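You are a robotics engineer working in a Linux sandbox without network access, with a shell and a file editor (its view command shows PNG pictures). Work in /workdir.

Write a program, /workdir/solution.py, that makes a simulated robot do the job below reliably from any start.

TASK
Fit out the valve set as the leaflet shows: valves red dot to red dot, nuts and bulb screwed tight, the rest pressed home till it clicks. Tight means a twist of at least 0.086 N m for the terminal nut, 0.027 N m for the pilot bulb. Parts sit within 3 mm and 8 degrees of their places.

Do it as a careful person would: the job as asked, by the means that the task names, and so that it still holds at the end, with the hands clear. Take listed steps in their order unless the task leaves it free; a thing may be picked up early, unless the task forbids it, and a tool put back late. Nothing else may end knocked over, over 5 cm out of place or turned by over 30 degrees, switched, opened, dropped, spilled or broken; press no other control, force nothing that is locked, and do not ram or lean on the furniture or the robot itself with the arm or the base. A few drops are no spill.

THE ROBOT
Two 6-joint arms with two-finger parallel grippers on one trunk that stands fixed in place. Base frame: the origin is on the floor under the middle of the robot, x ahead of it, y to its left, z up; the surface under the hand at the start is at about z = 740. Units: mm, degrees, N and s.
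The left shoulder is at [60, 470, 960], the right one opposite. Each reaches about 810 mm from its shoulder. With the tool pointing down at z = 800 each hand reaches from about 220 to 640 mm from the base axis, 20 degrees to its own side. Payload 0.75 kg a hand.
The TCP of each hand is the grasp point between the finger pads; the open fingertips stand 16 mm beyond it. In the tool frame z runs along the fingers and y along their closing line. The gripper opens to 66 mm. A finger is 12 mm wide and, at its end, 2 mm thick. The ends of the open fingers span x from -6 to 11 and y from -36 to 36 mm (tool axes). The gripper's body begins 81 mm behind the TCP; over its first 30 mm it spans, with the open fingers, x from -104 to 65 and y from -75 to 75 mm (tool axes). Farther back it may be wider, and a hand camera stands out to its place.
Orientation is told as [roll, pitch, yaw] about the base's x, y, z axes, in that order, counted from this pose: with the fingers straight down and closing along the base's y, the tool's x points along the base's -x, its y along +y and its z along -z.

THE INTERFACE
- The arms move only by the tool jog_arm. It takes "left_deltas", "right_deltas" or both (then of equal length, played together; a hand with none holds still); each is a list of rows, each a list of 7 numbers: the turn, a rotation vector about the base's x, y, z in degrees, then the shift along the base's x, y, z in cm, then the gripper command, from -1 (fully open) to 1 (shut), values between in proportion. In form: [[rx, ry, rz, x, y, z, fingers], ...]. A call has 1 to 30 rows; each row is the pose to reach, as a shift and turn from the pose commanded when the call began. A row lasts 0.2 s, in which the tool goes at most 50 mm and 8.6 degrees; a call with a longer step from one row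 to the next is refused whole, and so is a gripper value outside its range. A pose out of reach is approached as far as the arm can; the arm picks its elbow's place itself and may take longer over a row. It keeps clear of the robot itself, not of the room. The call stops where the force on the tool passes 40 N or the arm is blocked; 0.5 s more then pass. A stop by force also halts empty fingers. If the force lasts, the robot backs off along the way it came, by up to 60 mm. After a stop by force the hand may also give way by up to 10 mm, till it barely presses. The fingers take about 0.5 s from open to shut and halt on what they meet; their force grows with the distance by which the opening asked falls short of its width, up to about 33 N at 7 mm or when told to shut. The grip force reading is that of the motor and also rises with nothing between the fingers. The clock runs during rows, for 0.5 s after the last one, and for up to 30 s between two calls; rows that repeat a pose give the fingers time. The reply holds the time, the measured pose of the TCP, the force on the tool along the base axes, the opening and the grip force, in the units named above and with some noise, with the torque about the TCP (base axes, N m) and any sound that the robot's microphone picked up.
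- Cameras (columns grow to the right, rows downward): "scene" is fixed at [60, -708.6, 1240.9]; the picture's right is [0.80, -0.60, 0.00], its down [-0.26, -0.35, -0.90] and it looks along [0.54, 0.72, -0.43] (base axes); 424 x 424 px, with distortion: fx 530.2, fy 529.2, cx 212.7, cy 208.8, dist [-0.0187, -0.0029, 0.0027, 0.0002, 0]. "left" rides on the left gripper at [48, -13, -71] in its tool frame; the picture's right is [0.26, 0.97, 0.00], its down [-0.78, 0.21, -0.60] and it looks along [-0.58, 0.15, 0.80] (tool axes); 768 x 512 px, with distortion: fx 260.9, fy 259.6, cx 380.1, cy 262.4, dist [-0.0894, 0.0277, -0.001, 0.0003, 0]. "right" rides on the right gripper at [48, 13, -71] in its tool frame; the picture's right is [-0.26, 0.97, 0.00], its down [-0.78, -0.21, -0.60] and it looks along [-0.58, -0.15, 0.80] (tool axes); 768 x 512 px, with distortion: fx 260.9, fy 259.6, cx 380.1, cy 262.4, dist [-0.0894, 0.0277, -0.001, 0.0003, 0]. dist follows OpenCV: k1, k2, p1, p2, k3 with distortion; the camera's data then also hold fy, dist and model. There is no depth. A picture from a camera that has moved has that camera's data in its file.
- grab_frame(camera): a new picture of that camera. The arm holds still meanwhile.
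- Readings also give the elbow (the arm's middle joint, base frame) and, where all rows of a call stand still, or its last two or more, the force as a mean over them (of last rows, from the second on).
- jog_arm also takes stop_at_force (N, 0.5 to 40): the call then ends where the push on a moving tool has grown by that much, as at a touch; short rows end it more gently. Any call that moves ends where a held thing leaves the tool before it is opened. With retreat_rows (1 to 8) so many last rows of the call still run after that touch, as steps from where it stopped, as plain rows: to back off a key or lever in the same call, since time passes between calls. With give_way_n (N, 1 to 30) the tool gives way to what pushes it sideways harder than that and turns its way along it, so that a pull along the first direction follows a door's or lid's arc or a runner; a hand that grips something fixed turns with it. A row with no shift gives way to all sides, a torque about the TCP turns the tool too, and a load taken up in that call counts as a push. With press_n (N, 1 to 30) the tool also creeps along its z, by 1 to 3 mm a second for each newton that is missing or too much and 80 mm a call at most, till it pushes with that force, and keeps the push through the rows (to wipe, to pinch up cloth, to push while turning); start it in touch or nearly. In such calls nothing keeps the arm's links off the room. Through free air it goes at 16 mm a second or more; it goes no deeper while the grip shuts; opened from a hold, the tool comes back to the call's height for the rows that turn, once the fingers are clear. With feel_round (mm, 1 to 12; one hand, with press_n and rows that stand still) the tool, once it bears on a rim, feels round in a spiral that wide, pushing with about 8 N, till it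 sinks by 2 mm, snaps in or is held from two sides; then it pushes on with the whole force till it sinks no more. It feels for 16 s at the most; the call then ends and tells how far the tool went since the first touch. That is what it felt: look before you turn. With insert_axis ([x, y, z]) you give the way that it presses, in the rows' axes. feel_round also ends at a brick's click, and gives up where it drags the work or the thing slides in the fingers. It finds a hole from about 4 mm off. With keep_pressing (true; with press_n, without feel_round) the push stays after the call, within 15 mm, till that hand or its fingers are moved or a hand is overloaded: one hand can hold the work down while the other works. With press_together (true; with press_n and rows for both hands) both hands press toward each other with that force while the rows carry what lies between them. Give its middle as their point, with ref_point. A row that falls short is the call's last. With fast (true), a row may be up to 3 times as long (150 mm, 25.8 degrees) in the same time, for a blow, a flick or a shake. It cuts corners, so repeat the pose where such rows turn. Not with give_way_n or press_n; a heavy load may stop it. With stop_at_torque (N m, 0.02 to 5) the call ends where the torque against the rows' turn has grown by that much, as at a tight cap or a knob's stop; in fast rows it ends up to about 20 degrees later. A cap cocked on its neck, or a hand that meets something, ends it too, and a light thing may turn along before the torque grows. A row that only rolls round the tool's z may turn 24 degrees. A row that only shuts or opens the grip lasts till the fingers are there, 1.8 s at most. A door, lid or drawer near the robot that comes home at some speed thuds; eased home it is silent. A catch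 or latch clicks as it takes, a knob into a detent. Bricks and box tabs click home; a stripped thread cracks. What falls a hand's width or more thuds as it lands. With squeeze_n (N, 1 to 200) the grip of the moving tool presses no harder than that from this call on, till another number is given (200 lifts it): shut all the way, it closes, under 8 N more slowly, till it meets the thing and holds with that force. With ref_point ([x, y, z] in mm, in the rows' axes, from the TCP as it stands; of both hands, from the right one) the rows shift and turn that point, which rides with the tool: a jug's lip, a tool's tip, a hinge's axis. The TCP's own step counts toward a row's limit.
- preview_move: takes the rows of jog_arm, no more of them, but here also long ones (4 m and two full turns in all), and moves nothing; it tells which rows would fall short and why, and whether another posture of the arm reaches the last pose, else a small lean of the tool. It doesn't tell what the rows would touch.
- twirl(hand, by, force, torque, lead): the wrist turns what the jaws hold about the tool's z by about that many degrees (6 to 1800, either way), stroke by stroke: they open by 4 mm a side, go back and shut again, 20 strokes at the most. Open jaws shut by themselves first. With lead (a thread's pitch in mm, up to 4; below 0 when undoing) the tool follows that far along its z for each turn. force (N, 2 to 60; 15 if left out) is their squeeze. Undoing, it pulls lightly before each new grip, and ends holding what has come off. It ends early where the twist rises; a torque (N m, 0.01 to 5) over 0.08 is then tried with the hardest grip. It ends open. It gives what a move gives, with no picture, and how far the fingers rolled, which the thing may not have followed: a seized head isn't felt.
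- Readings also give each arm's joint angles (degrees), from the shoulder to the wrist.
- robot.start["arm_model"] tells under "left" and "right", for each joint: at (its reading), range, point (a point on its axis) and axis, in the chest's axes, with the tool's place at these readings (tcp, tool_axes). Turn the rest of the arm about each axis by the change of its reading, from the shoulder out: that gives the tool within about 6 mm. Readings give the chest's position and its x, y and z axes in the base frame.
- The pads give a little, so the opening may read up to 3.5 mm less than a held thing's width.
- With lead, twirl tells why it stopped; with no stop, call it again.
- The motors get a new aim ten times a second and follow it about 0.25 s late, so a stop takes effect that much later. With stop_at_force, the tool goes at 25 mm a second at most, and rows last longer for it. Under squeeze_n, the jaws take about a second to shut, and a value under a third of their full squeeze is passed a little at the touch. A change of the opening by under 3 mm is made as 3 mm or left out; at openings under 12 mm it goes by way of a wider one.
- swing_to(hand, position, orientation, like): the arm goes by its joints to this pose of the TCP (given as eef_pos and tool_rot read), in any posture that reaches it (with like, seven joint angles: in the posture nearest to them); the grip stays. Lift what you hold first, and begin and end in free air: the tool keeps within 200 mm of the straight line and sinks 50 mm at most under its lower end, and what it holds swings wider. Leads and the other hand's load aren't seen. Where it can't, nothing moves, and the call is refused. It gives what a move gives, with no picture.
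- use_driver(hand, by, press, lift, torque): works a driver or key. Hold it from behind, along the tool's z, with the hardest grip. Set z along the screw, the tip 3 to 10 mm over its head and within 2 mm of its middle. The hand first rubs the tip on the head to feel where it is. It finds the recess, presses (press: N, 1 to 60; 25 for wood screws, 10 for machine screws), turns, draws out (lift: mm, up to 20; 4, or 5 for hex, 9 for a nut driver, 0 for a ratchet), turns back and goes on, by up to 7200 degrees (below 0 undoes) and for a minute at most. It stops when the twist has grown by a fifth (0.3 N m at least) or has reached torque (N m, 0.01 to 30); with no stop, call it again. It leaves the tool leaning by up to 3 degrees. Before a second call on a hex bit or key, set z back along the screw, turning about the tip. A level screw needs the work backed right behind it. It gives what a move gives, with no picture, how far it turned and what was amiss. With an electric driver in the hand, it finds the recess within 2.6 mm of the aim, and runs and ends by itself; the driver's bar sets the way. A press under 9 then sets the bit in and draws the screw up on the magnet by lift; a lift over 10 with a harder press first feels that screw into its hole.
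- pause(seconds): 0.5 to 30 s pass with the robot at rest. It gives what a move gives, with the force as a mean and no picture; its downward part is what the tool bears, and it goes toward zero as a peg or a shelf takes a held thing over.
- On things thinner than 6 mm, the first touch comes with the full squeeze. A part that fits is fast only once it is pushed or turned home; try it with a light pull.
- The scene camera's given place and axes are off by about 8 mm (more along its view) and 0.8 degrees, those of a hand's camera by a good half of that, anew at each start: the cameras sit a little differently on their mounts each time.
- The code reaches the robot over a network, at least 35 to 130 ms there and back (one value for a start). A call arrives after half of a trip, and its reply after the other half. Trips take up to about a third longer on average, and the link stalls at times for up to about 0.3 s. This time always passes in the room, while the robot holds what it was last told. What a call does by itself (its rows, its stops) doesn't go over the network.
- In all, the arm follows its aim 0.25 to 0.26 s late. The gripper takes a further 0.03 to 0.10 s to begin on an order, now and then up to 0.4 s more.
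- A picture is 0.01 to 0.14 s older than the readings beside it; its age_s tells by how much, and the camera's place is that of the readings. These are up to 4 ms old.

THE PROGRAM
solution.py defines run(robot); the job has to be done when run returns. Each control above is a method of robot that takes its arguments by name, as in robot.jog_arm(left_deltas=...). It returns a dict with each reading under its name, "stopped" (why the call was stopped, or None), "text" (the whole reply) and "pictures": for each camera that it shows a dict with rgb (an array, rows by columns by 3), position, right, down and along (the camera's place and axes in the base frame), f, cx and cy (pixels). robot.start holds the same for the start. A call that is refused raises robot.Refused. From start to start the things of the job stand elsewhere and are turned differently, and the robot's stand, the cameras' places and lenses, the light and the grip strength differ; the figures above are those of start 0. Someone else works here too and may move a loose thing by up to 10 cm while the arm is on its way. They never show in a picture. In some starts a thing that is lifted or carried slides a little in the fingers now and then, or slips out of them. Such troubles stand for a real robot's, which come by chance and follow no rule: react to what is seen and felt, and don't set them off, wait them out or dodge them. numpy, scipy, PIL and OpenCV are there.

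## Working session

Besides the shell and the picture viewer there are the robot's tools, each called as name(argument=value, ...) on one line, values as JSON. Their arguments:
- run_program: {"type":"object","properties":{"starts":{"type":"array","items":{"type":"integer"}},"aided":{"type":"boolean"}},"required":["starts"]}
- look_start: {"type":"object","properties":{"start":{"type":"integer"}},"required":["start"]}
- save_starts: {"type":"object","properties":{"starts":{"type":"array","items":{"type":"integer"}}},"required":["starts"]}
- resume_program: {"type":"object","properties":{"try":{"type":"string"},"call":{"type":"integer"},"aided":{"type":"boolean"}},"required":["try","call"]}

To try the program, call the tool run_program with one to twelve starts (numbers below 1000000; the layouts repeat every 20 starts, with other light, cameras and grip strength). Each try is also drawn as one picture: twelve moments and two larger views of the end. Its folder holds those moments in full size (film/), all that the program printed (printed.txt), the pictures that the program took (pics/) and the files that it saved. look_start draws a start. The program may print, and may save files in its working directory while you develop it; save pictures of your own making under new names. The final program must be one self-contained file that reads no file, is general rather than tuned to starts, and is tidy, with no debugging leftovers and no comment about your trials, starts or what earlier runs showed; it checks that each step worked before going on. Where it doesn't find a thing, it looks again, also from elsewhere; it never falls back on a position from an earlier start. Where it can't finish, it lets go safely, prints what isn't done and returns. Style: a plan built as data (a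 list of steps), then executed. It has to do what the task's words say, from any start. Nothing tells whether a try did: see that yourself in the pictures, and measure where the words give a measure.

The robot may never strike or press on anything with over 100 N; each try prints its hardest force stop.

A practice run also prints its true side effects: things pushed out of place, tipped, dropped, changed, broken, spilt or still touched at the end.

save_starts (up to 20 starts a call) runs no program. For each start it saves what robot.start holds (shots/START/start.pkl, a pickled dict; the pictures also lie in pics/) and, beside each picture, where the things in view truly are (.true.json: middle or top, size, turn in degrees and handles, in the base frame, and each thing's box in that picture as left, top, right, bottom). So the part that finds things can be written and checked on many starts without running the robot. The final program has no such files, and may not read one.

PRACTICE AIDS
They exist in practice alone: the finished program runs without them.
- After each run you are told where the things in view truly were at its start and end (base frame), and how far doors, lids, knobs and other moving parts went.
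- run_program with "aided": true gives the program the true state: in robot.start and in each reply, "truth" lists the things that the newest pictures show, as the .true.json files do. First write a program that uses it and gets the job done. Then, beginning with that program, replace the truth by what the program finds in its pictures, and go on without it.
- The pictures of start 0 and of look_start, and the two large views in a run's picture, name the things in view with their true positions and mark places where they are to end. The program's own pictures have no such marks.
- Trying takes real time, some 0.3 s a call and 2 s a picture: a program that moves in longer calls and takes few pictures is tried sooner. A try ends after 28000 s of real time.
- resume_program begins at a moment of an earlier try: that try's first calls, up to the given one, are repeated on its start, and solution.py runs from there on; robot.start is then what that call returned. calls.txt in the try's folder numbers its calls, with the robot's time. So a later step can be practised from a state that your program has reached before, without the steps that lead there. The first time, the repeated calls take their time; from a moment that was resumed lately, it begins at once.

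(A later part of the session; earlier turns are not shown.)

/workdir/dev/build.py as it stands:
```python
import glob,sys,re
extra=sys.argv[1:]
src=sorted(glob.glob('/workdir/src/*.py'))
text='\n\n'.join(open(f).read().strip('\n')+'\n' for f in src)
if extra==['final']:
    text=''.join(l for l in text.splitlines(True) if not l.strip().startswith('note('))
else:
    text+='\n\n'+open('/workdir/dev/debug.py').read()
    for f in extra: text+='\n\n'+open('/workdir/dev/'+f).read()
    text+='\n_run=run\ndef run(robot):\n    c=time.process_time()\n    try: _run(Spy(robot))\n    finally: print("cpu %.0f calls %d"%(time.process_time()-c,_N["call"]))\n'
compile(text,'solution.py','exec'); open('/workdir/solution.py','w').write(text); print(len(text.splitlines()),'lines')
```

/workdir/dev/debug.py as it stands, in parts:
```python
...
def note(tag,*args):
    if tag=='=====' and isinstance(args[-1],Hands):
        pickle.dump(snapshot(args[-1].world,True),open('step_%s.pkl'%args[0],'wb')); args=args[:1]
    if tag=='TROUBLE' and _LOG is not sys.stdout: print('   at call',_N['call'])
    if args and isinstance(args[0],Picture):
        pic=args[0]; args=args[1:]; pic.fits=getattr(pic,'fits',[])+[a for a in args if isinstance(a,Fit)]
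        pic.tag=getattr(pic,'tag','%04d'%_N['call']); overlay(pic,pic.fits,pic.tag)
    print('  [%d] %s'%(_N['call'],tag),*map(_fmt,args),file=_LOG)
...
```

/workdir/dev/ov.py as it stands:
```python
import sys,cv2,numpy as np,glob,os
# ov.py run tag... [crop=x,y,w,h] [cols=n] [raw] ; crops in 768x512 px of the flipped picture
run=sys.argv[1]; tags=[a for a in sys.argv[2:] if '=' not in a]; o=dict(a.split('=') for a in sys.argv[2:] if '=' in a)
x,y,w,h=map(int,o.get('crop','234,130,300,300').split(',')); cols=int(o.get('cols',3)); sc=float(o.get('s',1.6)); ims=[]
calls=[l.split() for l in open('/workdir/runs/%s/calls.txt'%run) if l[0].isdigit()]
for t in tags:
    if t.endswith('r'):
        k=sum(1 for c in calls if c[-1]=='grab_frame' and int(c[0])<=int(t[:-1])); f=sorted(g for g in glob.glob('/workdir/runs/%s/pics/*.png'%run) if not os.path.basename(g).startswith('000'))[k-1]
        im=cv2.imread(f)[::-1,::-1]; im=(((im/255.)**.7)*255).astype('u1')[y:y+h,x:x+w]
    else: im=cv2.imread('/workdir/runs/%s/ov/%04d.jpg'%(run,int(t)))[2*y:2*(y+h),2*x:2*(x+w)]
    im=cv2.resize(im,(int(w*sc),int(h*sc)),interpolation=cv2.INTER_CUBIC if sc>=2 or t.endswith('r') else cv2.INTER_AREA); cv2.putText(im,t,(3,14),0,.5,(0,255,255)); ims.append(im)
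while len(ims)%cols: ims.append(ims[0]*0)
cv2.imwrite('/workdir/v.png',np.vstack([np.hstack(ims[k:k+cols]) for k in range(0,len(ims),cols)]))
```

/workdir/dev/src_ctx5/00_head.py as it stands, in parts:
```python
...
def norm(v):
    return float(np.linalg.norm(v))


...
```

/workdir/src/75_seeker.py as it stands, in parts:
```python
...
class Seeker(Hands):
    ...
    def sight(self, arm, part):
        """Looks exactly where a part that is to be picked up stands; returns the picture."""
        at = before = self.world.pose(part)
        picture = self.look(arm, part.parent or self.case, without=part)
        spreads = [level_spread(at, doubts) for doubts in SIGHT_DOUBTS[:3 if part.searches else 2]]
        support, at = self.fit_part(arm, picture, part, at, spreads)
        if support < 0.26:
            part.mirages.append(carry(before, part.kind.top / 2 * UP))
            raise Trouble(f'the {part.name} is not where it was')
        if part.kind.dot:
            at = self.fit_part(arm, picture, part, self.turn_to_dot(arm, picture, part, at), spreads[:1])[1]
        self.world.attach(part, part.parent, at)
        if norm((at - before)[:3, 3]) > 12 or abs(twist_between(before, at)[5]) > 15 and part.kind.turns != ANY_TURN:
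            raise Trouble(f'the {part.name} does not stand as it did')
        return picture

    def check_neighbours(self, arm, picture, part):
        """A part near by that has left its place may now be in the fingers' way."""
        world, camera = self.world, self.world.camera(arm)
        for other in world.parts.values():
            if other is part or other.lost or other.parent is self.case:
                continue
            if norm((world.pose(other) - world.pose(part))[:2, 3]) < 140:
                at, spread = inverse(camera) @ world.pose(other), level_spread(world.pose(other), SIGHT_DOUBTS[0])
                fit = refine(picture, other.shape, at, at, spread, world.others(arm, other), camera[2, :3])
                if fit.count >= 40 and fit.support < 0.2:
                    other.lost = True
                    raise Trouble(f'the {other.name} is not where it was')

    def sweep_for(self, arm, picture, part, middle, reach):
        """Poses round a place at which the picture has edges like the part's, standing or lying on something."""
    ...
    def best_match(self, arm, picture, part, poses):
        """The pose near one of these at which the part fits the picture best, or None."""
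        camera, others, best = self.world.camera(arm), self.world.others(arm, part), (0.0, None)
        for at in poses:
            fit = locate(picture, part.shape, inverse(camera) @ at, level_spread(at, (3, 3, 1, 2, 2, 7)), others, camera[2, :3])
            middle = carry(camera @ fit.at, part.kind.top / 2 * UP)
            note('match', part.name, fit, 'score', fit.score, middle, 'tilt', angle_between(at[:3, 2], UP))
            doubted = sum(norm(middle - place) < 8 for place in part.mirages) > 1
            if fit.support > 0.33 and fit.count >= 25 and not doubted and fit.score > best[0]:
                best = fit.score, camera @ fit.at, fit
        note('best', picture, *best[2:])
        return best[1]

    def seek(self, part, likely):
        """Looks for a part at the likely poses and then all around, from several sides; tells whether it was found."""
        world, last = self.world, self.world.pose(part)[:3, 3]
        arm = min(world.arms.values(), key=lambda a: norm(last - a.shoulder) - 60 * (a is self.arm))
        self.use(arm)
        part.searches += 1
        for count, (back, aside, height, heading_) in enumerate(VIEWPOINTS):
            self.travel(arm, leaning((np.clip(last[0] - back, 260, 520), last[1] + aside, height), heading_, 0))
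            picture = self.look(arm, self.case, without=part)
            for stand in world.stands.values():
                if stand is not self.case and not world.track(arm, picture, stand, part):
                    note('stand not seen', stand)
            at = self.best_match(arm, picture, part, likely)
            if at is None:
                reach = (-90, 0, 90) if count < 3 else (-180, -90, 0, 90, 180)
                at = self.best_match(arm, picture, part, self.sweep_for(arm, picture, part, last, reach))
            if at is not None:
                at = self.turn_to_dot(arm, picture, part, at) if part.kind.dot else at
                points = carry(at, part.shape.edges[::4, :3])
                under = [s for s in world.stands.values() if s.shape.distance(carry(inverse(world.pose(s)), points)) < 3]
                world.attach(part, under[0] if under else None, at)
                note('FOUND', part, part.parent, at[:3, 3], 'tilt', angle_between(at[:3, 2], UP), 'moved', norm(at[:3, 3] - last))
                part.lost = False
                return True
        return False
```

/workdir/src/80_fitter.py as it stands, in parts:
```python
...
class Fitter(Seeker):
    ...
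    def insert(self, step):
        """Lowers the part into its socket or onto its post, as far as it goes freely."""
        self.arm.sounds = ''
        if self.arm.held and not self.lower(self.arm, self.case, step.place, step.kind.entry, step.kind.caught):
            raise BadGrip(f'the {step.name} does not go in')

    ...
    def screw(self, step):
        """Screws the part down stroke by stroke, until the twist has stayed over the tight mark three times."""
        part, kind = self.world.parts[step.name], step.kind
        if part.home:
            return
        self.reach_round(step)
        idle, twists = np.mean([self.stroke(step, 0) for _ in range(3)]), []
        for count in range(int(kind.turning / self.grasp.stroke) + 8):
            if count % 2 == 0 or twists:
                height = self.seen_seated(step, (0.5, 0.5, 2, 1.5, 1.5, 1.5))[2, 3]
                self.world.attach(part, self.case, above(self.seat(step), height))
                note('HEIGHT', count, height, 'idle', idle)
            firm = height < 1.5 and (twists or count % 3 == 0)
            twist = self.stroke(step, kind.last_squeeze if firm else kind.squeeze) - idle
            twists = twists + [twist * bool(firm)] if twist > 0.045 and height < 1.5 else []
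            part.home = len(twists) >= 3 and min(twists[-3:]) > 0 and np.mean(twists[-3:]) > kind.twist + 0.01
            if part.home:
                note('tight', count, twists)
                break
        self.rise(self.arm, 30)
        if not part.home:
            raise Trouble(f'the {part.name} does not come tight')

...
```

View /workdir/v.png

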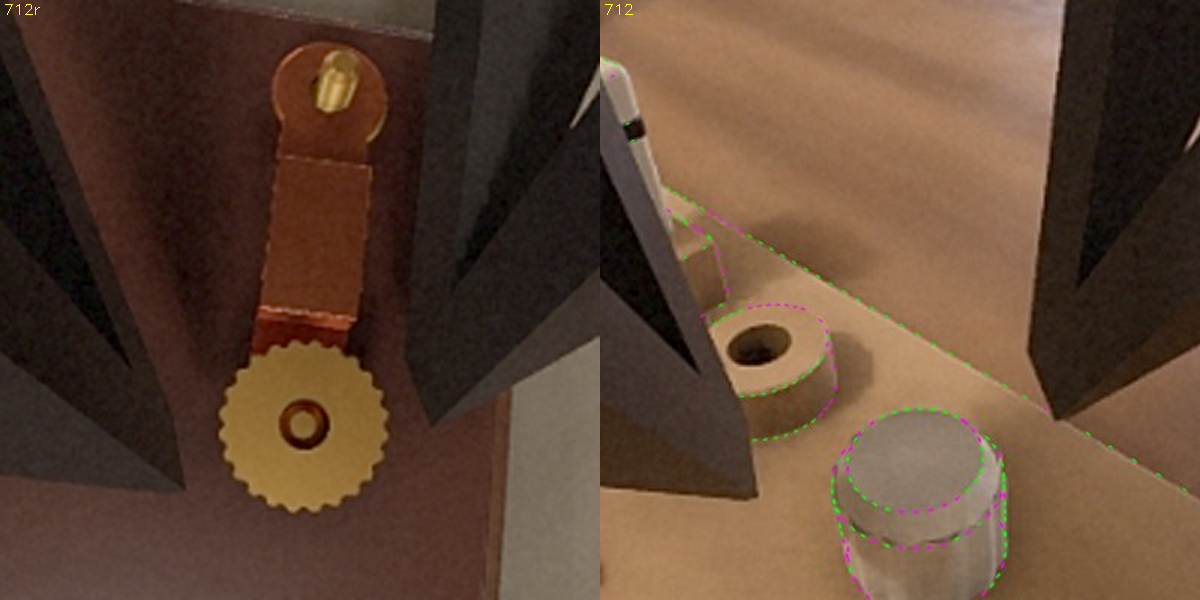

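```bash
cd /workdir; python - <<'EOF'
import sys; sys.path.insert(0,'/workdir/dev'); from sub import *
S='src/75_seeker.py'
sub(S,"if support < 0.26:","if support < 0.17:")
sub(S,"fit.count >= 40 and fit.support < 0.2:","fit.count >= 40 and fit.support < 0.15:")
sub(S,'''            doubted = sum(norm(middle - place) < 8 for place in part.mirages) > 1
            if fit.support > 0.33 and fit.count >= 25 and not doubted and fit.score > best[0]:
                best = fit.score, camera @ fit.at, fit
''','''            score = fit.score * 0.6 ** sum(norm(middle - place) < 8 for place in part.mirages)
            if fit.support > 0.33 and fit.count >= 20 and score > best[0]:
                best = score, camera @ fit.at, fit
''')
sub(S,'''            at = self.best_match(arm, picture, part, likely)
            if at is None:
                reach = (-90, 0, 90) if count < 3 else (-180, -90, 0, 90, 180)
                at = self.best_match(arm, picture, part, self.sweep_for(arm, picture, part, last, reach))
''','''            at = None if part.mirages else self.best_match(arm, picture, part, likely)
            if at is None:
                reach = (-90, 0, 90) if count < 3 else (-180, -90, 0, 90, 180)
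                at = self.best_match(arm, picture, part, [*likely, *self.sweep_for(arm, picture, part, last, reach)])
''')
sub('src/80_fitter.py',"note('tight', count, twists)","note('tight', count, np.array(twists))")
sub('dev/ov.py',"f=sorted(g for g in glob.glob('/workdir/runs/%s/pics/*.png'%run) if not os.path.basename(g).startswith('000'))[k-1]","f=sorted((g for g in glob.glob('/workdir/runs/%s/pics/*.png'%run) if not os.path.basename(g).startswith('000')),key=lambda g:int(os.path.basename(g).split('_')[0]))[k-1]")
EOF
cat > dev/odd.sh <<'EOF'
#!/bin/bash
# the unusual lines of some runs
for r in "$@"; do echo "== $r: misses $(grep -c '\] missed' $r/log.txt) refused $(grep -c REFUSED $r/log.txt) creep $(grep -c creep $r/log.txt)"
grep -E "=====|TROUBLE|FOUND|held [12]|thud|crack|stopped in|not seen|\] push (34|42)|tight" $r/log.txt | sed -E 's/^[0-9]+ (jog_a|swing).*(heard: [a-z, ]+).*/<\2>/; s/^([0-9]+) (jog_a|swing).*(stopped[^(]*\([a-z ]*\): [^(;]{0,60}).*/\1 <\3>/; s/ +/ /g' | awk '/=====/{h=$3" "$4; next} {print "  " h ":" $0}' | grep -v "tight" | cut -c1-170; done
EOF
chmod +x dev/odd.sh; python dev/build.py
```

```text
2034 lines
```

run_program(starts=[304,305,306,307,308,309,310,311,312,313,315,316])

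```text
start 304: the program ran to its end; ended at 1415 s after 958 calls; force stops 1, the hardest at 40 N; side effects: none; picture: runs/017_start304/film.png
truly, at the start (base frame, mm): valve set case middle [483.0, -5.0, 777.0], turned -97.0 degrees; copper strap middle [559.0, -269.0, 760.0], turned -78.0 degrees; silvered valve middle [527.0, 233.0, 791.0], turned -74.0 degrees; silvered valve middle [650.0, 269.0, 791.0], turned -74.0 degrees; silvered valve middle [466.0, 215.0, 791.0], turned -74.0 degrees; blue valve middle [589.0, 251.0, 791.0], turned -74.0 degrees; red coil middle [614.0, 318.0, 787.0], turned -74.0 degrees; green coil middle [470.0, 277.0, 787.0], turned -74.0 degrees; yellow coil middle [542.0, 298.0, 787.0], turned -74.0 degrees; plug-in condenser middle [620.0, -315.0, 773.0], turned -78.0 degrees; resistor cartridge middle [608.0, -259.0, 754.0], turned -78.0 degrees; tuning wheel middle [670.0, -241.0, 758.0], turned -78.0 degrees; tuning wheel middle [682.0, -300.0, 758.0], turned -78.0 degrees; small knob middle [519.0, -273.0, 756.0], turned -78.0 degrees; small knob middle [532.0, -332.0, 756.0], turned -78.0 degrees; terminal nut middle [479.0, -281.0, 753.0], turned -78.0 degrees
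truly, at the end (base frame, mm): valve set case middle [481.0, -5.0, 777.0], turned -97.0 degrees; copper strap middle [409.0, -100.0, 808.0], turned -97.0 degrees; silvered valve middle [546.0, 26.0, 838.0], turned -97.0 degrees; silvered valve middle [556.0, 94.0, 837.0], turned -98.0 degrees; silvered valve middle [537.0, -48.0, 837.0], turned -98.0 degrees; blue valve middle [528.0, -121.0, 837.0], turned -98.0 degrees; red coil middle [498.0, 113.0, 832.0], turned -97.0 degrees; green coil middle [493.0, 68.0, 832.0], turned -98.0 degrees; yellow coil middle [487.0, 22.0, 832.0], turned -96.0 degrees; plug-in condenser middle [473.0, -83.0, 816.0], turned -97.0 degrees; resistor cartridge middle [480.0, -32.0, 802.0], turned -97.0 degrees; tuning wheel middle [438.0, 116.0, 804.0], turned -22.0 degrees; tuning wheel middle [431.0, 58.0, 804.0], turned -37.0 degrees; small knob middle [422.0, 6.0, 803.0], turned -52.0 degrees; small knob middle [417.0, -32.0, 803.0], turned -37.0 degrees; terminal nut middle [411.0, -77.0, 811.0], turned 5.0 degrees
second valve: the second valve does not click home
   at call 857
All parts are fitted.
cpu 65 calls 957

start 305: the program ran to its end; ended at 1586 s after 1049 calls; force stops 3, the hardest at 43 N; side effects: none; picture: runs/017_start305/film.png
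truly, at the start (base frame, mm): valve set case middle [501.0, 2.0, 777.0], turned -90.0 degrees; copper strap middle [574.0, -264.0, 760.0], turned -92.0 degrees; silvered valve middle [464.0, 279.0, 791.0], turned -111.0 degrees; silvered valve middle [584.0, 234.0, 791.0], turned -111.0 degrees; silvered valve middle [404.0, 302.0, 791.0], turned -111.0 degrees; blue valve middle [524.0, 257.0, 791.0], turned -111.0 degrees; red coil middle [585.0, 296.0, 787.0], turned -111.0 degrees; green coil middle [445.0, 349.0, 787.0], turned -111.0 degrees; yellow coil middle [515.0, 322.0, 787.0], turned -111.0 degrees; plug-in condenser middle [622.0, -324.0, 773.0], turned -92.0 degrees; resistor cartridge middle [623.0, -266.0, 754.0], turned -92.0 degrees; tuning wheel middle [688.0, -264.0, 758.0], turned -92.0 degrees; tuning wheel middle [686.0, -324.0, 758.0], turned -92.0 degrees; small knob middle [534.0, -259.0, 756.0], turned -92.0 degrees; small knob middle [532.0, -319.0, 756.0], turned -92.0 degrees; terminal nut middle [493.0, -258.0, 753.0], turned -92.0 degrees
truly, at the end (base frame, mm): valve set case middle [493.0, 5.0, 777.0], turned -89.0 degrees; copper strap middle [435.0, -99.0, 808.0], turned -90.0 degrees; silvered valve middle [552.0, 45.0, 838.0], turned -89.0 degrees; silvered valve middle [552.0, 115.0, 837.0], turned -89.0 degrees; silvered valve middle [556.0, -29.0, 837.0], turned -89.0 degrees; blue valve middle [555.0, -104.0, 838.0], turned -89.0 degrees; red coil middle [492.0, 125.0, 832.0], turned -89.0 degrees; green coil middle [493.0, 79.0, 832.0], turned -88.0 degrees; yellow coil middle [494.0, 33.0, 832.0], turned -88.0 degrees; plug-in condenser middle [496.0, -73.0, 816.0], turned -89.0 degrees; resistor cartridge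 middle [495.0, -20.0, 803.0], turned -89.0 degrees; tuning wheel middle [432.0, 119.0, 804.0], turned -14.0 degrees; tuning wheel middle [433.0, 61.0, 804.0], turned -43.0 degrees; small knob middle [432.0, 8.0, 803.0], turned -59.0 degrees; small knob middle [433.0, -30.0, 803.0], turned -58.0 degrees; terminal nut middle [434.0, -76.0, 811.0], turned 13.0 degrees
second valve: the second valve does not click home
   at call 852
second valve: the second valve is out of reach
   at call 856
second valve: the second valve does not stand as it did
   at call 865
second valve: the second valve does not click home
   at call 921
second valve: the second valve does not click home
   at call 945
All parts are fitted.
cpu 87 calls 1048

start 306: the program ran to its end; ended at 1420 s after 989 calls; force stops 0; side effects: none; picture: runs/017_start306/film.png
truly, at the start (base frame, mm): valve set case middle [547.0, 3.0, 777.0], turned -86.0 degrees; copper strap middle [488.0, -229.0, 760.0], turned -93.0 degrees; silvered valve middle [542.0, 244.0, 791.0], turned -80.0 degrees; silvered valve middle [668.0, 266.0, 791.0], turned -80.0 degrees; silvered valve middle [479.0, 233.0, 791.0], turned -80.0 degrees; blue valve middle [605.0, 255.0, 791.0], turned -80.0 degrees; red coil middle [637.0, 319.0, 787.0], turned -80.0 degrees; green coil middle [489.0, 293.0, 787.0], turned -80.0 degrees; yellow coil middle [563.0, 306.0, 787.0], turned -80.0 degrees; plug-in condenser middle [535.0, -290.0, 773.0], turned -93.0 degrees; resistor cartridge middle [537.0, -232.0, 754.0], turned -93.0 degrees; tuning wheel middle [602.0, -232.0, 758.0], turned -93.0 degrees; tuning wheel middle [599.0, -291.0, 758.0], turned -93.0 degrees; small knob middle [448.0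, -223.0, 756.0], turned -93.0 degrees; small knob middle [445.0, -283.0, 756.0], turned -93.0 degrees; terminal nut middle [407.0, -221.0, 753.0], turned -93.0 degrees
truly, at the end (base frame, mm): valve set case middle [546.0, 2.0, 777.0], turned -87.0 degrees; copper strap middle [493.0, -104.0, 808.0], turned -87.0 degrees; silvered valve middle [605.0, 42.0, 837.0], turned -86.0 degrees; silvered valve middle [600.0, 116.0, 837.0], turned -87.0 degrees; silvered valve middle [609.0, -31.0, 837.0], turned -87.0 degrees; blue valve middle [613.0, -103.0, 837.0], turned -87.0 degrees; red coil middle [541.0, 122.0, 832.0], turned -84.0 degrees; green coil middle [544.0, 76.0, 832.0], turned -86.0 degrees; yellow coil middle [547.0, 30.0, 832.0], turned -87.0 degrees; plug-in condenser middle [553.0, -75.0, 816.0], turned -87.0 degrees; resistor cartridge middle [550.0, -22.0, 802.0], turned -87.0 degrees; tuning wheel middle [481.0, 114.0, 804.0], turned -29.0 degrees; tuning wheel middle [485.0, 56.0, 804.0], turned -131.0 degrees; small knob middle [486.0, 3.0, 803.0], turned -132.0 degrees; small knob middle [488.0, -35.0, 803.0], turned -117.0 degrees; terminal nut middle [491.0, -81.0, 811.0], turned -51.0 degrees
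All parts are fitted.
cpu 62 calls 989

start 307: the program ran to its end; ended at 1644 s after 1207 calls; force stops 1, the hardest at 41 N; side effects: none; picture: runs/017_start307/film.png
truly, at the start (base frame, mm): valve set case middle [562.0, 6.0, 777.0], turned -89.0 degrees; copper strap middle [523.0, -273.0, 760.0], turned -75.0 degrees; silvered valve middle [541.0, 248.0, 791.0], turned -66.0 degrees; silvered valve middle [658.0, 301.0, 791.0], turned -66.0 degrees; silvered valve middle [483.0, 222.0, 791.0], turned -66.0 degrees; blue valve middle [599.0, 275.0, 791.0], turned -66.0 degrees; red coil middle [615.0, 345.0, 787.0], turned -66.0 degrees; green coil middle [478.0, 284.0, 787.0], turned -66.0 degrees; yellow coil middle [546.0, 314.0, 787.0], turned -66.0 degrees; plug-in condenser middle [586.0, -316.0, 773.0], turned -75.0 degrees; resistor cartridge middle [571.0, -260.0, 754.0], turned -75.0 degrees; tuning wheel middle [632.0, -239.0, 758.0], turned -75.0 degrees; tuning wheel middle [647.0, -297.0, 758.0], turned -75.0 degrees; small knob middle [483.0, -279.0, 756.0], turned -75.0 degrees; small knob middle [499.0, -337.0, 756.0], turned -75.0 degrees; terminal nut middle [444.0, -290.0, 753.0], turned -75.0 degrees
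truly, at the end (base frame, mm): valve set case middle [554.0, 1.0, 777.0], turned -93.0 degrees; copper strap middle [489.0, -99.0, 808.0], turned -92.0 degrees; silvered valve middle [616.0, 35.0, 837.0], turned -92.0 degrees; silvered valve middle [619.0, 108.0, 838.0], turned -93.0 degrees; silvered valve middle [613.0, -39.0, 837.0], turned -92.0 degrees; blue valve middle [609.0, -112.0, 837.0], turned -92.0 degrees; red coil middle [561.0, 120.0, 832.0], turned -92.0 degrees; green coil middle [559.0, 74.0, 832.0], turned -92.0 degrees; yellow coil middle [557.0, 28.0, 832.0], turned -94.0 degrees; plug-in condenser middle [552.0, -78.0, 816.0], turned -92.0 degrees; resistor cartridge middle [555.0, -23.0, 802.0], turned -93.0 degrees; tuning wheel middle [501.0, 118.0, 804.0], turned -18.0 degrees; tuning wheel middle [498.0, 60.0, 804.0], turned -62.0 degrees; small knob middle [494.0, 7.0, 803.0], turned -17.0 degrees; small knob middle [492.0, -31.0, 803.0], turned -18.0 degrees; terminal nut middle [490.0, -77.0, 811.0], turned 176.0 degrees
blue valve: the blue valve does not click home
   at call 1121
All parts are fitted.
cpu 77 calls 1207

start 308: the program ran to its end; ended at 1513 s after 985 calls; force stops 3, the hardest at 41 N; side effects: none; picture: runs/017_start308/film.png
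truly, at the start (base frame, mm): valve set case middle [543.0, 4.0, 777.0], turned -94.0 degrees; copper strap middle [494.0, -222.0, 760.0], turned -92.0 degrees; silvered valve middle [536.0, 265.0, 791.0], turned -91.0 degrees; silvered valve middle [664.0, 264.0, 791.0], turned -91.0 degrees; silvered valve middle [472.0, 266.0, 791.0], turned -91.0 degrees; blue valve middle [600.0, 265.0, 791.0], turned -91.0 degrees; red coil middle [643.0, 322.0, 787.0], turned -91.0 degrees; green coil middle [493.0, 324.0, 787.0], turned -91.0 degrees; yellow coil middle [568.0, 323.0, 787.0], turned -91.0 degrees; plug-in condenser middle [541.0, -282.0, 773.0], turned -92.0 degrees; resistor cartridge middle [543.0, -224.0, 754.0], turned -92.0 degrees; tuning wheel middle [608.0, -223.0, 758.0], turned -92.0 degrees; tuning wheel middle [605.0, -283.0, 758.0], turned -92.0 degrees; small knob middle [454.0, -217.0, 756.0], turned -92.0 degrees; small knob middle [451.0, -277.0, 756.0], turned -92.0 degrees; terminal nut middle [413.0, -215.0, 753.0], turned -92.0 degrees
truly, at the end (base frame, mm): valve set case middle [542.0, 3.0, 777.0], turned -94.0 degrees; copper strap middle [475.0, -96.0, 808.0], turned -94.0 degrees; silvered valve middle [536.0, 265.0, 791.0], turned -91.0 degrees; silvered valve middle [664.0, 264.0, 791.0], turned -91.0 degrees; silvered valve middle [601.0, -37.0, 838.0], turned -94.0 degrees; blue valve middle [600.0, 265.0, 791.0], turned -91.0 degrees; red coil middle [552.0, 123.0, 832.0], turned -93.0 degrees; green coil middle [549.0, 77.0, 832.0], turned -95.0 degrees; yellow coil middle [546.0, 31.0, 832.0], turned -93.0 degrees; plug-in condenser middle [539.0, -75.0, 816.0], turned -95.0 degrees; tuning wheel middle [492.0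, 122.0, 804.0], turned -34.0 degrees; tuning wheel middle [488.0, 64.0, 804.0], turned -131.0 degrees; small knob middle [482.0, 11.0, 803.0], turned -125.0 degrees; small knob middle [480.0, -27.0, 803.0], turned -49.0 degrees; terminal nut middle [477.0, -73.0, 811.0], turned -14.0 degrees; terminal nut middle [474.0, -119.0, 811.0], turned -6.0 degrees
third valve: the third valve does not click home
   at call 900
third valve: the third valve does not click home
   at call 927
third valve: the fingers did not close on the third valve
   at call 940
third valve: the third valve does not click home
   at call 966
third valve: the third valve does not stand as it did
   at call 974
third valve: the third valve is out of reach
   at call 978
third valve: the third valve is out of reach
   at call 982
Stopped: the third valve is out of reach.
Not done: third valve, second valve, blue valve, first valve.
cpu 108 calls 985

start 309: the program ran to its end; ended at 1368 s after 907 calls; force stops 0; side effects: none; picture: runs/017_start309/film.png
truly, at the start (base frame, mm): valve set case middle [498.0, -2.0, 777.0], turned -87.0 degrees; copper strap middle [526.0, -263.0, 760.0], turned -114.0 degrees; silvered valve middle [492.0, 274.0, 791.0], turned -99.0 degrees; silvered valve middle [618.0, 253.0, 791.0], turned -99.0 degrees; silvered valve middle [428.0, 284.0, 791.0], turned -99.0 degrees; blue valve middle [555.0, 263.0, 791.0], turned -99.0 degrees; red coil middle [606.0, 314.0, 787.0], turned -99.0 degrees; green coil middle [458.0, 338.0, 787.0], turned -99.0 degrees; yellow coil middle [532.0, 326.0, 787.0], turned -99.0 degrees; plug-in condenser middle [548.0, -337.0, 773.0], turned -114.0 degrees; resistor cartridge middle [571.0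, -284.0, 754.0], turned -114.0 degrees; tuning wheel middle [632.0, -306.0, 758.0], turned -114.0 degrees; tuning wheel middle [607.0, -361.0, 758.0], turned -114.0 degrees; small knob middle [491.0, -243.0, 756.0], turned -114.0 degrees; small knob middle [467.0, -298.0, 756.0], turned -114.0 degrees; terminal nut middle [454.0, -226.0, 753.0], turned -114.0 degrees
truly, at the end (base frame, mm): valve set case middle [496.0, -3.0, 777.0], turned -87.0 degrees; copper strap middle [442.0, -108.0, 808.0], turned -87.0 degrees; silvered valve middle [556.0, 36.0, 837.0], turned -88.0 degrees; silvered valve middle [551.0, 109.0, 837.0], turned -87.0 degrees; silvered valve middle [559.0, -35.0, 837.0], turned -87.0 degrees; blue valve middle [562.0, -109.0, 837.0], turned -88.0 degrees; red coil middle [492.0, 117.0, 832.0], turned -88.0 degrees; green coil middle [495.0, 71.0, 832.0], turned -88.0 degrees; yellow coil middle [497.0, 25.0, 832.0], turned -85.0 degrees; plug-in condenser middle [502.0, -81.0, 816.0], turned -87.0 degrees; resistor cartridge middle [500.0, -29.0, 802.0], turned -87.0 degrees; tuning wheel middle [432.0, 109.0, 804.0], turned -107.0 degrees; tuning wheel middle [435.0, 51.0, 804.0], turned -55.0 degrees; small knob middle [436.0, -2.0, 803.0], turned -102.0 degrees; small knob middle [438.0, -40.0, 803.0], turned -87.0 degrees; terminal nut middle [441.0, -86.0, 811.0], turned -29.0 degrees
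All parts are fitted.
cpu 57 calls 906

start 310: the program ran to its end; ended at 1485 s after 1008 calls; force stops 0; side effects: none; picture: runs/017_start310/film.png
truly, at the start (base frame, mm): valve set case middle [533.0, -1.0, 777.0], turned -79.0 degrees; copper strap middle [479.0, -254.0, 760.0], turned -110.0 degrees; silvered valve middle [458.0, 261.0, 791.0], turned -90.0 degrees; silvered valve middle [586.0, 260.0, 791.0], turned -90.0 degrees; silvered valve middle [394.0, 261.0, 791.0], turned -90.0 degrees; blue valve middle [522.0, 261.0, 791.0], turned -90.0 degrees; red coil middle [565.0, 318.0, 787.0], turned -90.0 degrees; green coil middle [415.0, 319.0, 787.0], turned -90.0 degrees; yellow coil middle [490.0, 319.0, 787.0], turned -90.0 degrees; plug-in condenser middle [507.0, -326.0, 773.0], turned -110.0 degrees; resistor cartridge middle [526.0, -271.0, 754.0], turned -110.0 degrees; tuning wheel middle [588.0, -289.0, 758.0], turned -110.0 degrees; tuning wheel middle [568.0, -345.0, 758.0], turned -110.0 degrees; small knob middle [443.0, -237.0, 756.0], turned -110.0 degrees; small knob middle [423.0, -294.0, 756.0], turned -110.0 degrees; terminal nut middle [404.0, -223.0, 753.0], turned -110.0 degrees
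truly, at the end (base frame, mm): valve set case middle [532.0, -2.0, 777.0], turned -79.0 degrees; copper strap middle [494.0, -114.0, 808.0], turned -79.0 degrees; silvered valve middle [586.0, 47.0, 837.0], turned -79.0 degrees; silvered valve middle [571.0, 117.0, 837.0], turned -79.0 degrees; silvered valve middle [599.0, -26.0, 837.0], turned -78.0 degrees; blue valve middle [613.0, -97.0, 837.0], turned -78.0 degrees; red coil middle [511.0, 116.0, 832.0], turned -78.0 degrees; green coil middle [520.0, 71.0, 832.0], turned 102.0 degrees; yellow coil middle [529.0, 26.0, 832.0], turned -80.0 degrees; plug-in condenser middle [549.0, -78.0, 816.0], turned -78.0 degrees; resistor cartridge middle [539.0, -27.0, 802.0], turned -79.0 degrees; tuning wheel middle [453.0, 100.0, 804.0], turned -4.0 degrees; tuning wheel middle [464.0, 43.0, 804.0], turned -34.0 degrees; small knob middle [472.0, -10.0, 803.0], turned -63.0 degrees; small knob middle [480.0, -47.0, 803.0], turned -79.0 degrees; terminal nut middle [489.0, -92.0, 811.0], turned -22.0 degrees
All parts are fitted.
cpu 63 calls 1006

start 311: the program ran to its end; ended at 179 s after 151 calls; force stops 3, the hardest at 41 N; side effects: none; picture: runs/017_start311/film.png
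truly, at the start (base frame, mm): valve set case middle [559.0, -8.0, 777.0], turned -84.0 degrees; copper strap middle [433.0, -254.0, 760.0], turned -83.0 degrees; silvered valve middle [464.0, 242.0, 791.0], turned -72.0 degrees; silvered valve middle [586.0, 282.0, 791.0], turned -72.0 degrees; silvered valve middle [404.0, 222.0, 791.0], turned -72.0 degrees; blue valve middle [525.0, 262.0, 791.0], turned -72.0 degrees; red coil middle [548.0, 330.0, 787.0], turned -72.0 degrees; green coil middle [405.0, 284.0, 787.0], turned -72.0 degrees; yellow coil middle [477.0, 307.0, 787.0], turned -72.0 degrees; plug-in condenser middle [490.0, -305.0, 773.0], turned -83.0 degrees; resistor cartridge middle [482.0, -247.0, 754.0], turned -83.0 degrees; tuning wheel middle [545.0, -235.0, 758.0], turned -83.0 degrees; tuning wheel middle [553.0, -295.0, 758.0], turned -83.0 degrees; small knob middle [393.0, -255.0, 756.0], turned -83.0 degrees; small knob middle [400.0, -315.0, 756.0], turned -83.0 degrees; terminal nut middle [352.0, -260.0, 753.0], turned -83.0 degrees
truly, at the end (base frame, mm): valve set case middle [559.0, -8.0, 777.0], turned -84.0 degrees; copper strap middle [433.0, -254.0, 760.0], turned -83.0 degrees; silvered valve middle [464.0, 242.0, 791.0], turned -72.0 degrees; silvered valve middle [586.0, 282.0, 791.0], turned -72.0 degrees; silvered valve middle [404.0, 222.0, 791.0], turned -72.0 degrees; blue valve middle [525.0, 262.0, 791.0], turned -72.0 degrees; red coil middle [548.0, 330.0, 787.0], turned -72.0 degrees; green coil middle [405.0, 284.0, 787.0], turned -72.0 degrees; yellow coil middle [477.0, 307.0, 787.0], turned -72.0 degrees; plug-in condenser middle [490.0, -305.0, 773.0], turned -82.0 degrees; resistor cartridge middle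 [563.0, -34.0, 802.0], turned -84.0 degrees; tuning wheel middle [545.0, -235.0, 758.0], turned -83.0 degrees; tuning wheel middle [554.0, -292.0, 758.0], turned -78.0 degrees; small knob middle [393.0, -255.0, 756.0], turned -83.0 degrees; small knob middle [400.0, -315.0, 756.0], turned -83.0 degrees; terminal nut middle [352.0, -260.0, 753.0], turned -83.0 degrees
resistor: the resistor does not click home
   at call 67
resistor: the resistor is not where it was
   at call 74
resistor: the fingers did not close on the resistor
   at call 86
resistor: the resistor does not click home
   at call 109
resistor: the fingers did not close on the resistor
   at call 121
resistor: the resistor is out of reach
   at call 126
resistor: the resistor does not click home
   at call 148
Stopped: the resistor does not click home.
Not done: resistor, pilot bulb, copper strap, left nut, right nut, left knob, right knob, left wheel, right wheel, condenser, green coil, yellow coil, red coil, third valve, second valve, blue valve, first valve.
cpu 19 calls 151

start 312: the program ran to its end; ended at 1578 s after 1144 calls; force stops 1, the hardest at 40 N; side effects: none; picture: runs/017_start312/film.png
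truly, at the start (base frame, mm): valve set case middle [557.0, 2.0, 777.0], turned -92.0 degrees; copper strap middle [471.0, -245.0, 760.0], turned -86.0 degrees; silvered valve middle [457.0, 229.0, 791.0], turned -78.0 degrees; silvered valve middle [582.0, 256.0, 791.0], turned -78.0 degrees; silvered valve middle [395.0, 215.0, 791.0], turned -78.0 degrees; blue valve middle [520.0, 242.0, 791.0], turned -78.0 degrees; red coil middle [549.0, 308.0, 787.0], turned -78.0 degrees; green coil middle [403.0, 276.0, 787.0], turned -78.0 degrees; yellow coil middle [476.0, 292.0, 787.0], turned -78.0 degrees; plug-in condenser middle [524.0, -300.0, 773.0], turned -86.0 degrees; resistor cartridge middle [520.0, -242.0, 754.0], turned -86.0 degrees; tuning wheel middle [584.0, -234.0, 758.0], turned -86.0 degrees; tuning wheel middle [588.0, -293.0, 758.0], turned -86.0 degrees; small knob middle [431.0, -244.0, 756.0], turned -86.0 degrees; small knob middle [435.0, -303.0, 756.0], turned -86.0 degrees; terminal nut middle [390.0, -246.0, 753.0], turned -86.0 degrees
truly, at the end (base frame, mm): valve set case middle [555.0, 1.0, 777.0], turned -92.0 degrees; copper strap middle [492.0, -100.0, 808.0], turned -93.0 degrees; silvered valve middle [617.0, 35.0, 837.0], turned -92.0 degrees; silvered valve middle [621.0, 107.0, 837.0], turned -92.0 degrees; silvered valve middle [615.0, -39.0, 837.0], turned -91.0 degrees; blue valve middle [612.0, -111.0, 837.0], turned -92.0 degrees; red coil middle [562.0, 121.0, 832.0], turned -91.0 degrees; green coil middle [560.0, 75.0, 832.0], turned -92.0 degrees; yellow coil middle [559.0, 29.0, 832.0], turned -92.0 degrees; plug-in condenser middle [554.0, -77.0, 816.0], turned -93.0 degrees; tuning wheel middle [502.0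, 118.0, 804.0], turned -58.0 degrees; tuning wheel middle [500.0, 60.0, 804.0], turned -115.0 degrees; small knob middle [496.0, 7.0, 803.0], turned -123.0 degrees; small knob middle [494.0, -31.0, 803.0], turned -107.0 degrees; terminal nut middle [492.0, -77.0, 811.0], turned 160.0 degrees; terminal nut middle [490.0, -123.0, 811.0], turned -5.0 degrees
left wheel: the left wheel does not click home
   at call 744
left wheel: the left wheel is not where it was
   at call 753
left wheel: the left wheel does not stand as it did
   at call 760
All parts are fitted.
cpu 76 calls 1143

start 313: the program ran to its end; ended at 1745 s after 1288 calls; force stops 2, the hardest at 42 N; side effects: none; picture: runs/017_start313/film.png
truly, at the start (base frame, mm): valve set case middle [524.0, 8.0, 777.0], turned -87.0 degrees; copper strap middle [447.0, -240.0, 760.0], turned -99.0 degrees; silvered valve middle [399.0, 235.0, 791.0], turned -91.0 degrees; silvered valve middle [527.0, 233.0, 791.0], turned -91.0 degrees; silvered valve middle [335.0, 235.0, 791.0], turned -91.0 degrees; blue valve middle [463.0, 234.0, 791.0], turned -91.0 degrees; red coil middle [506.0, 292.0, 787.0], turned -91.0 degrees; green coil middle [356.0, 293.0, 787.0], turned -91.0 degrees; yellow coil middle [431.0, 292.0, 787.0], turned -91.0 degrees; plug-in condenser middle [488.0, -305.0, 773.0], turned -99.0 degrees; resistor cartridge middle [496.0, -248.0, 754.0], turned -99.0 degrees; tuning wheel middle [560.0, -253.0, 758.0], turned -99.0 degrees; tuning wheel middle [551.0, -313.0, 758.0], turned -99.0 degrees; small knob middle [408.0, -230.0, 756.0], turned -99.0 degrees; small knob middle [399.0, -290.0, 756.0], turned -99.0 degrees; terminal nut middle [368.0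, -224.0, 753.0], turned -99.0 degrees
truly, at the end (base frame, mm): valve set case middle [513.0, 20.0, 777.0], turned -83.0 degrees; copper strap middle [467.0, -91.0, 808.0], turned -83.0 degrees; silvered valve middle [569.0, 65.0, 837.0], turned -84.0 degrees; silvered valve middle [559.0, 135.0, 837.0], turned -83.0 degrees; silvered valve middle [580.0, -8.0, 837.0], turned -83.0 degrees; blue valve middle [588.0, -80.0, 837.0], turned -81.0 degrees; red coil middle [500.0, 139.0, 832.0], turned -83.0 degrees; green coil middle [505.0, 93.0, 832.0], turned -85.0 degrees; yellow coil middle [511.0, 48.0, 832.0], turned 98.0 degrees; plug-in condenser middle [525.0, -58.0, 816.0], turned -83.0 degrees; resistor cartridge middle [518.0, -6.0, 802.0], turned -83.0 degrees; tuning wheel middle [441.0, 126.0, 804.0], turned -8.0 degrees; tuning wheel middle [448.0, 69.0, 804.0], turned -39.0 degrees; small knob middle [453.0, 16.0, 803.0], turned -23.0 degrees; small knob middle [458.0, -22.0, 803.0], turned -24.0 degrees; terminal nut middle [464.0, -68.0, 811.0], turned 0.0 degrees
right wheel: the right wheel does not click home
   at call 700
red coil: the red coil does not go in
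   at call 914
red coil: the red coil has left the fingers
   at call 941
second valve: the second valve does not click home
   at call 1059
second valve: the second valve does not click home
   at call 1115
second valve: the second valve does not stand as it did
   at call 1124
All parts are fitted.
cpu 81 calls 1285

start 315: the program ran to its end; ended at 1634 s after 1091 calls; force stops 0; side effects: none; picture: runs/017_start315/film.png
truly, at the start (base frame, mm): valve set case middle [558.0, 8.0, 777.0], turned -86.0 degrees; copper strap middle [552.0, -248.0, 760.0], turned -107.0 degrees; silvered valve middle [470.0, 266.0, 791.0], turned -106.0 degrees; silvered valve middle [593.0, 232.0, 791.0], turned -106.0 degrees; silvered valve middle [408.0, 283.0, 791.0], turned -106.0 degrees; blue valve middle [532.0, 249.0, 791.0], turned -106.0 degrees; red coil middle [588.0, 293.0, 787.0], turned -106.0 degrees; green coil middle [444.0, 333.0, 787.0], turned -106.0 degrees; yellow coil middle [516.0, 313.0, 787.0], turned -106.0 degrees; plug-in condenser middle [584.0, -318.0, 773.0], turned -107.0 degrees; resistor cartridge middle [600.0, -262.0, 754.0], turned -107.0 degrees; tuning wheel middle [663.0, -277.0, 758.0], turned -107.0 degrees; tuning wheel middle [646.0, -334.0, 758.0], turned -107.0 degrees; small knob middle [515.0, -233.0, 756.0], turned -107.0 degrees; small knob middle [498.0, -290.0, 756.0], turned -107.0 degrees; terminal nut middle [476.0, -221.0, 753.0], turned -107.0 degrees
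truly, at the end (base frame, mm): valve set case middle [557.0, 7.0, 777.0], turned -86.0 degrees; copper strap middle [504.0, -99.0, 808.0], turned -86.0 degrees; silvered valve middle [616.0, 48.0, 837.0], turned -86.0 degrees; silvered valve middle [611.0, 120.0, 837.0], turned -86.0 degrees; silvered valve middle [620.0, -25.0, 837.0], turned -86.0 degrees; blue valve middle [626.0, -97.0, 837.0], turned -86.0 degrees; red coil middle [552.0, 127.0, 832.0], turned -86.0 degrees; green coil middle [555.0, 81.0, 832.0], turned 94.0 degrees; yellow coil middle [558.0, 36.0, 832.0], turned -87.0 degrees; plug-in condenser middle [564.0, -70.0, 816.0], turned -87.0 degrees; resistor cartridge middle [561.0, -17.0, 802.0], turned -86.0 degrees; tuning wheel middle [492.0, 119.0, 804.0], turned -27.0 degrees; tuning wheel middle [496.0, 61.0, 804.0], turned -41.0 degrees; small knob middle [497.0, 8.0, 803.0], turned -117.0 degrees; small knob middle [500.0, -30.0, 803.0], turned -117.0 degrees; terminal nut middle [503.0, -76.0, 811.0], turned -59.0 degrees
All parts are fitted.
cpu 73 calls 1089

start 316: the program ran to its end; ended at 1490 s after 977 calls; force stops 0; side effects: none; picture: runs/017_start316/film.png
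truly, at the start (base frame, mm): valve set case middle [506.0, -10.0, 777.0], turned -95.0 degrees; copper strap middle [525.0, -243.0, 760.0], turned -82.0 degrees; silvered valve middle [483.0, 224.0, 791.0], turned -92.0 degrees; silvered valve middle [611.0, 219.0, 791.0], turned -92.0 degrees; silvered valve middle [419.0, 226.0, 791.0], turned -92.0 degrees; blue valve middle [547.0, 222.0, 791.0], turned -92.0 degrees; red coil middle [592.0, 278.0, 787.0], turned -92.0 degrees; green coil middle [442.0, 283.0, 787.0], turned -92.0 degrees; yellow coil middle [517.0, 281.0, 787.0], turned -92.0 degrees; plug-in condenser middle [582.0, -294.0, 773.0], turned -82.0 degrees; resistor cartridge middle [574.0, -236.0, 754.0], turned -82.0 degrees; tuning wheel middle [637.0, -224.0, 758.0], turned -82.0 degrees; tuning wheel middle [646.0, -283.0, 758.0], turned -82.0 degrees; small knob middle [485.0, -244.0, 756.0], turned -82.0 degrees; small knob middle [493.0, -304.0, 756.0], turned -82.0 degrees; terminal nut middle [444.0, -250.0, 753.0], turned -82.0 degrees
truly, at the end (base frame, mm): valve set case middle [504.0, -11.0, 777.0], turned -96.0 degrees; copper strap middle [434.0, -108.0, 808.0], turned -96.0 degrees; silvered valve middle [566.0, 18.0, 838.0], turned -96.0 degrees; silvered valve middle [576.0, 91.0, 837.0], turned -95.0 degrees; silvered valve middle [562.0, -53.0, 837.0], turned -96.0 degrees; blue valve middle [555.0, -125.0, 837.0], turned -96.0 degrees; red coil middle [518.0, 108.0, 832.0], turned -97.0 degrees; green coil middle [514.0, 62.0, 832.0], turned -97.0 degrees; yellow coil middle [509.0, 16.0, 832.0], turned -97.0 degrees; plug-in condenser middle [498.0, -89.0, 816.0], turned -96.0 degrees; resistor cartridge middle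 [503.0, -37.0, 802.0], turned -96.0 degrees; tuning wheel middle [458.0, 109.0, 804.0], turned -21.0 degrees; tuning wheel middle [452.0, 51.0, 804.0], turned -50.0 degrees; small knob middle [445.0, -1.0, 803.0], turned -51.0 degrees; small knob middle [441.0, -39.0, 803.0], turned -51.0 degrees; terminal nut middle [436.0, -85.0, 811.0], turned 5.0 degrees
All parts are fitted.
cpu 61 calls 976
```

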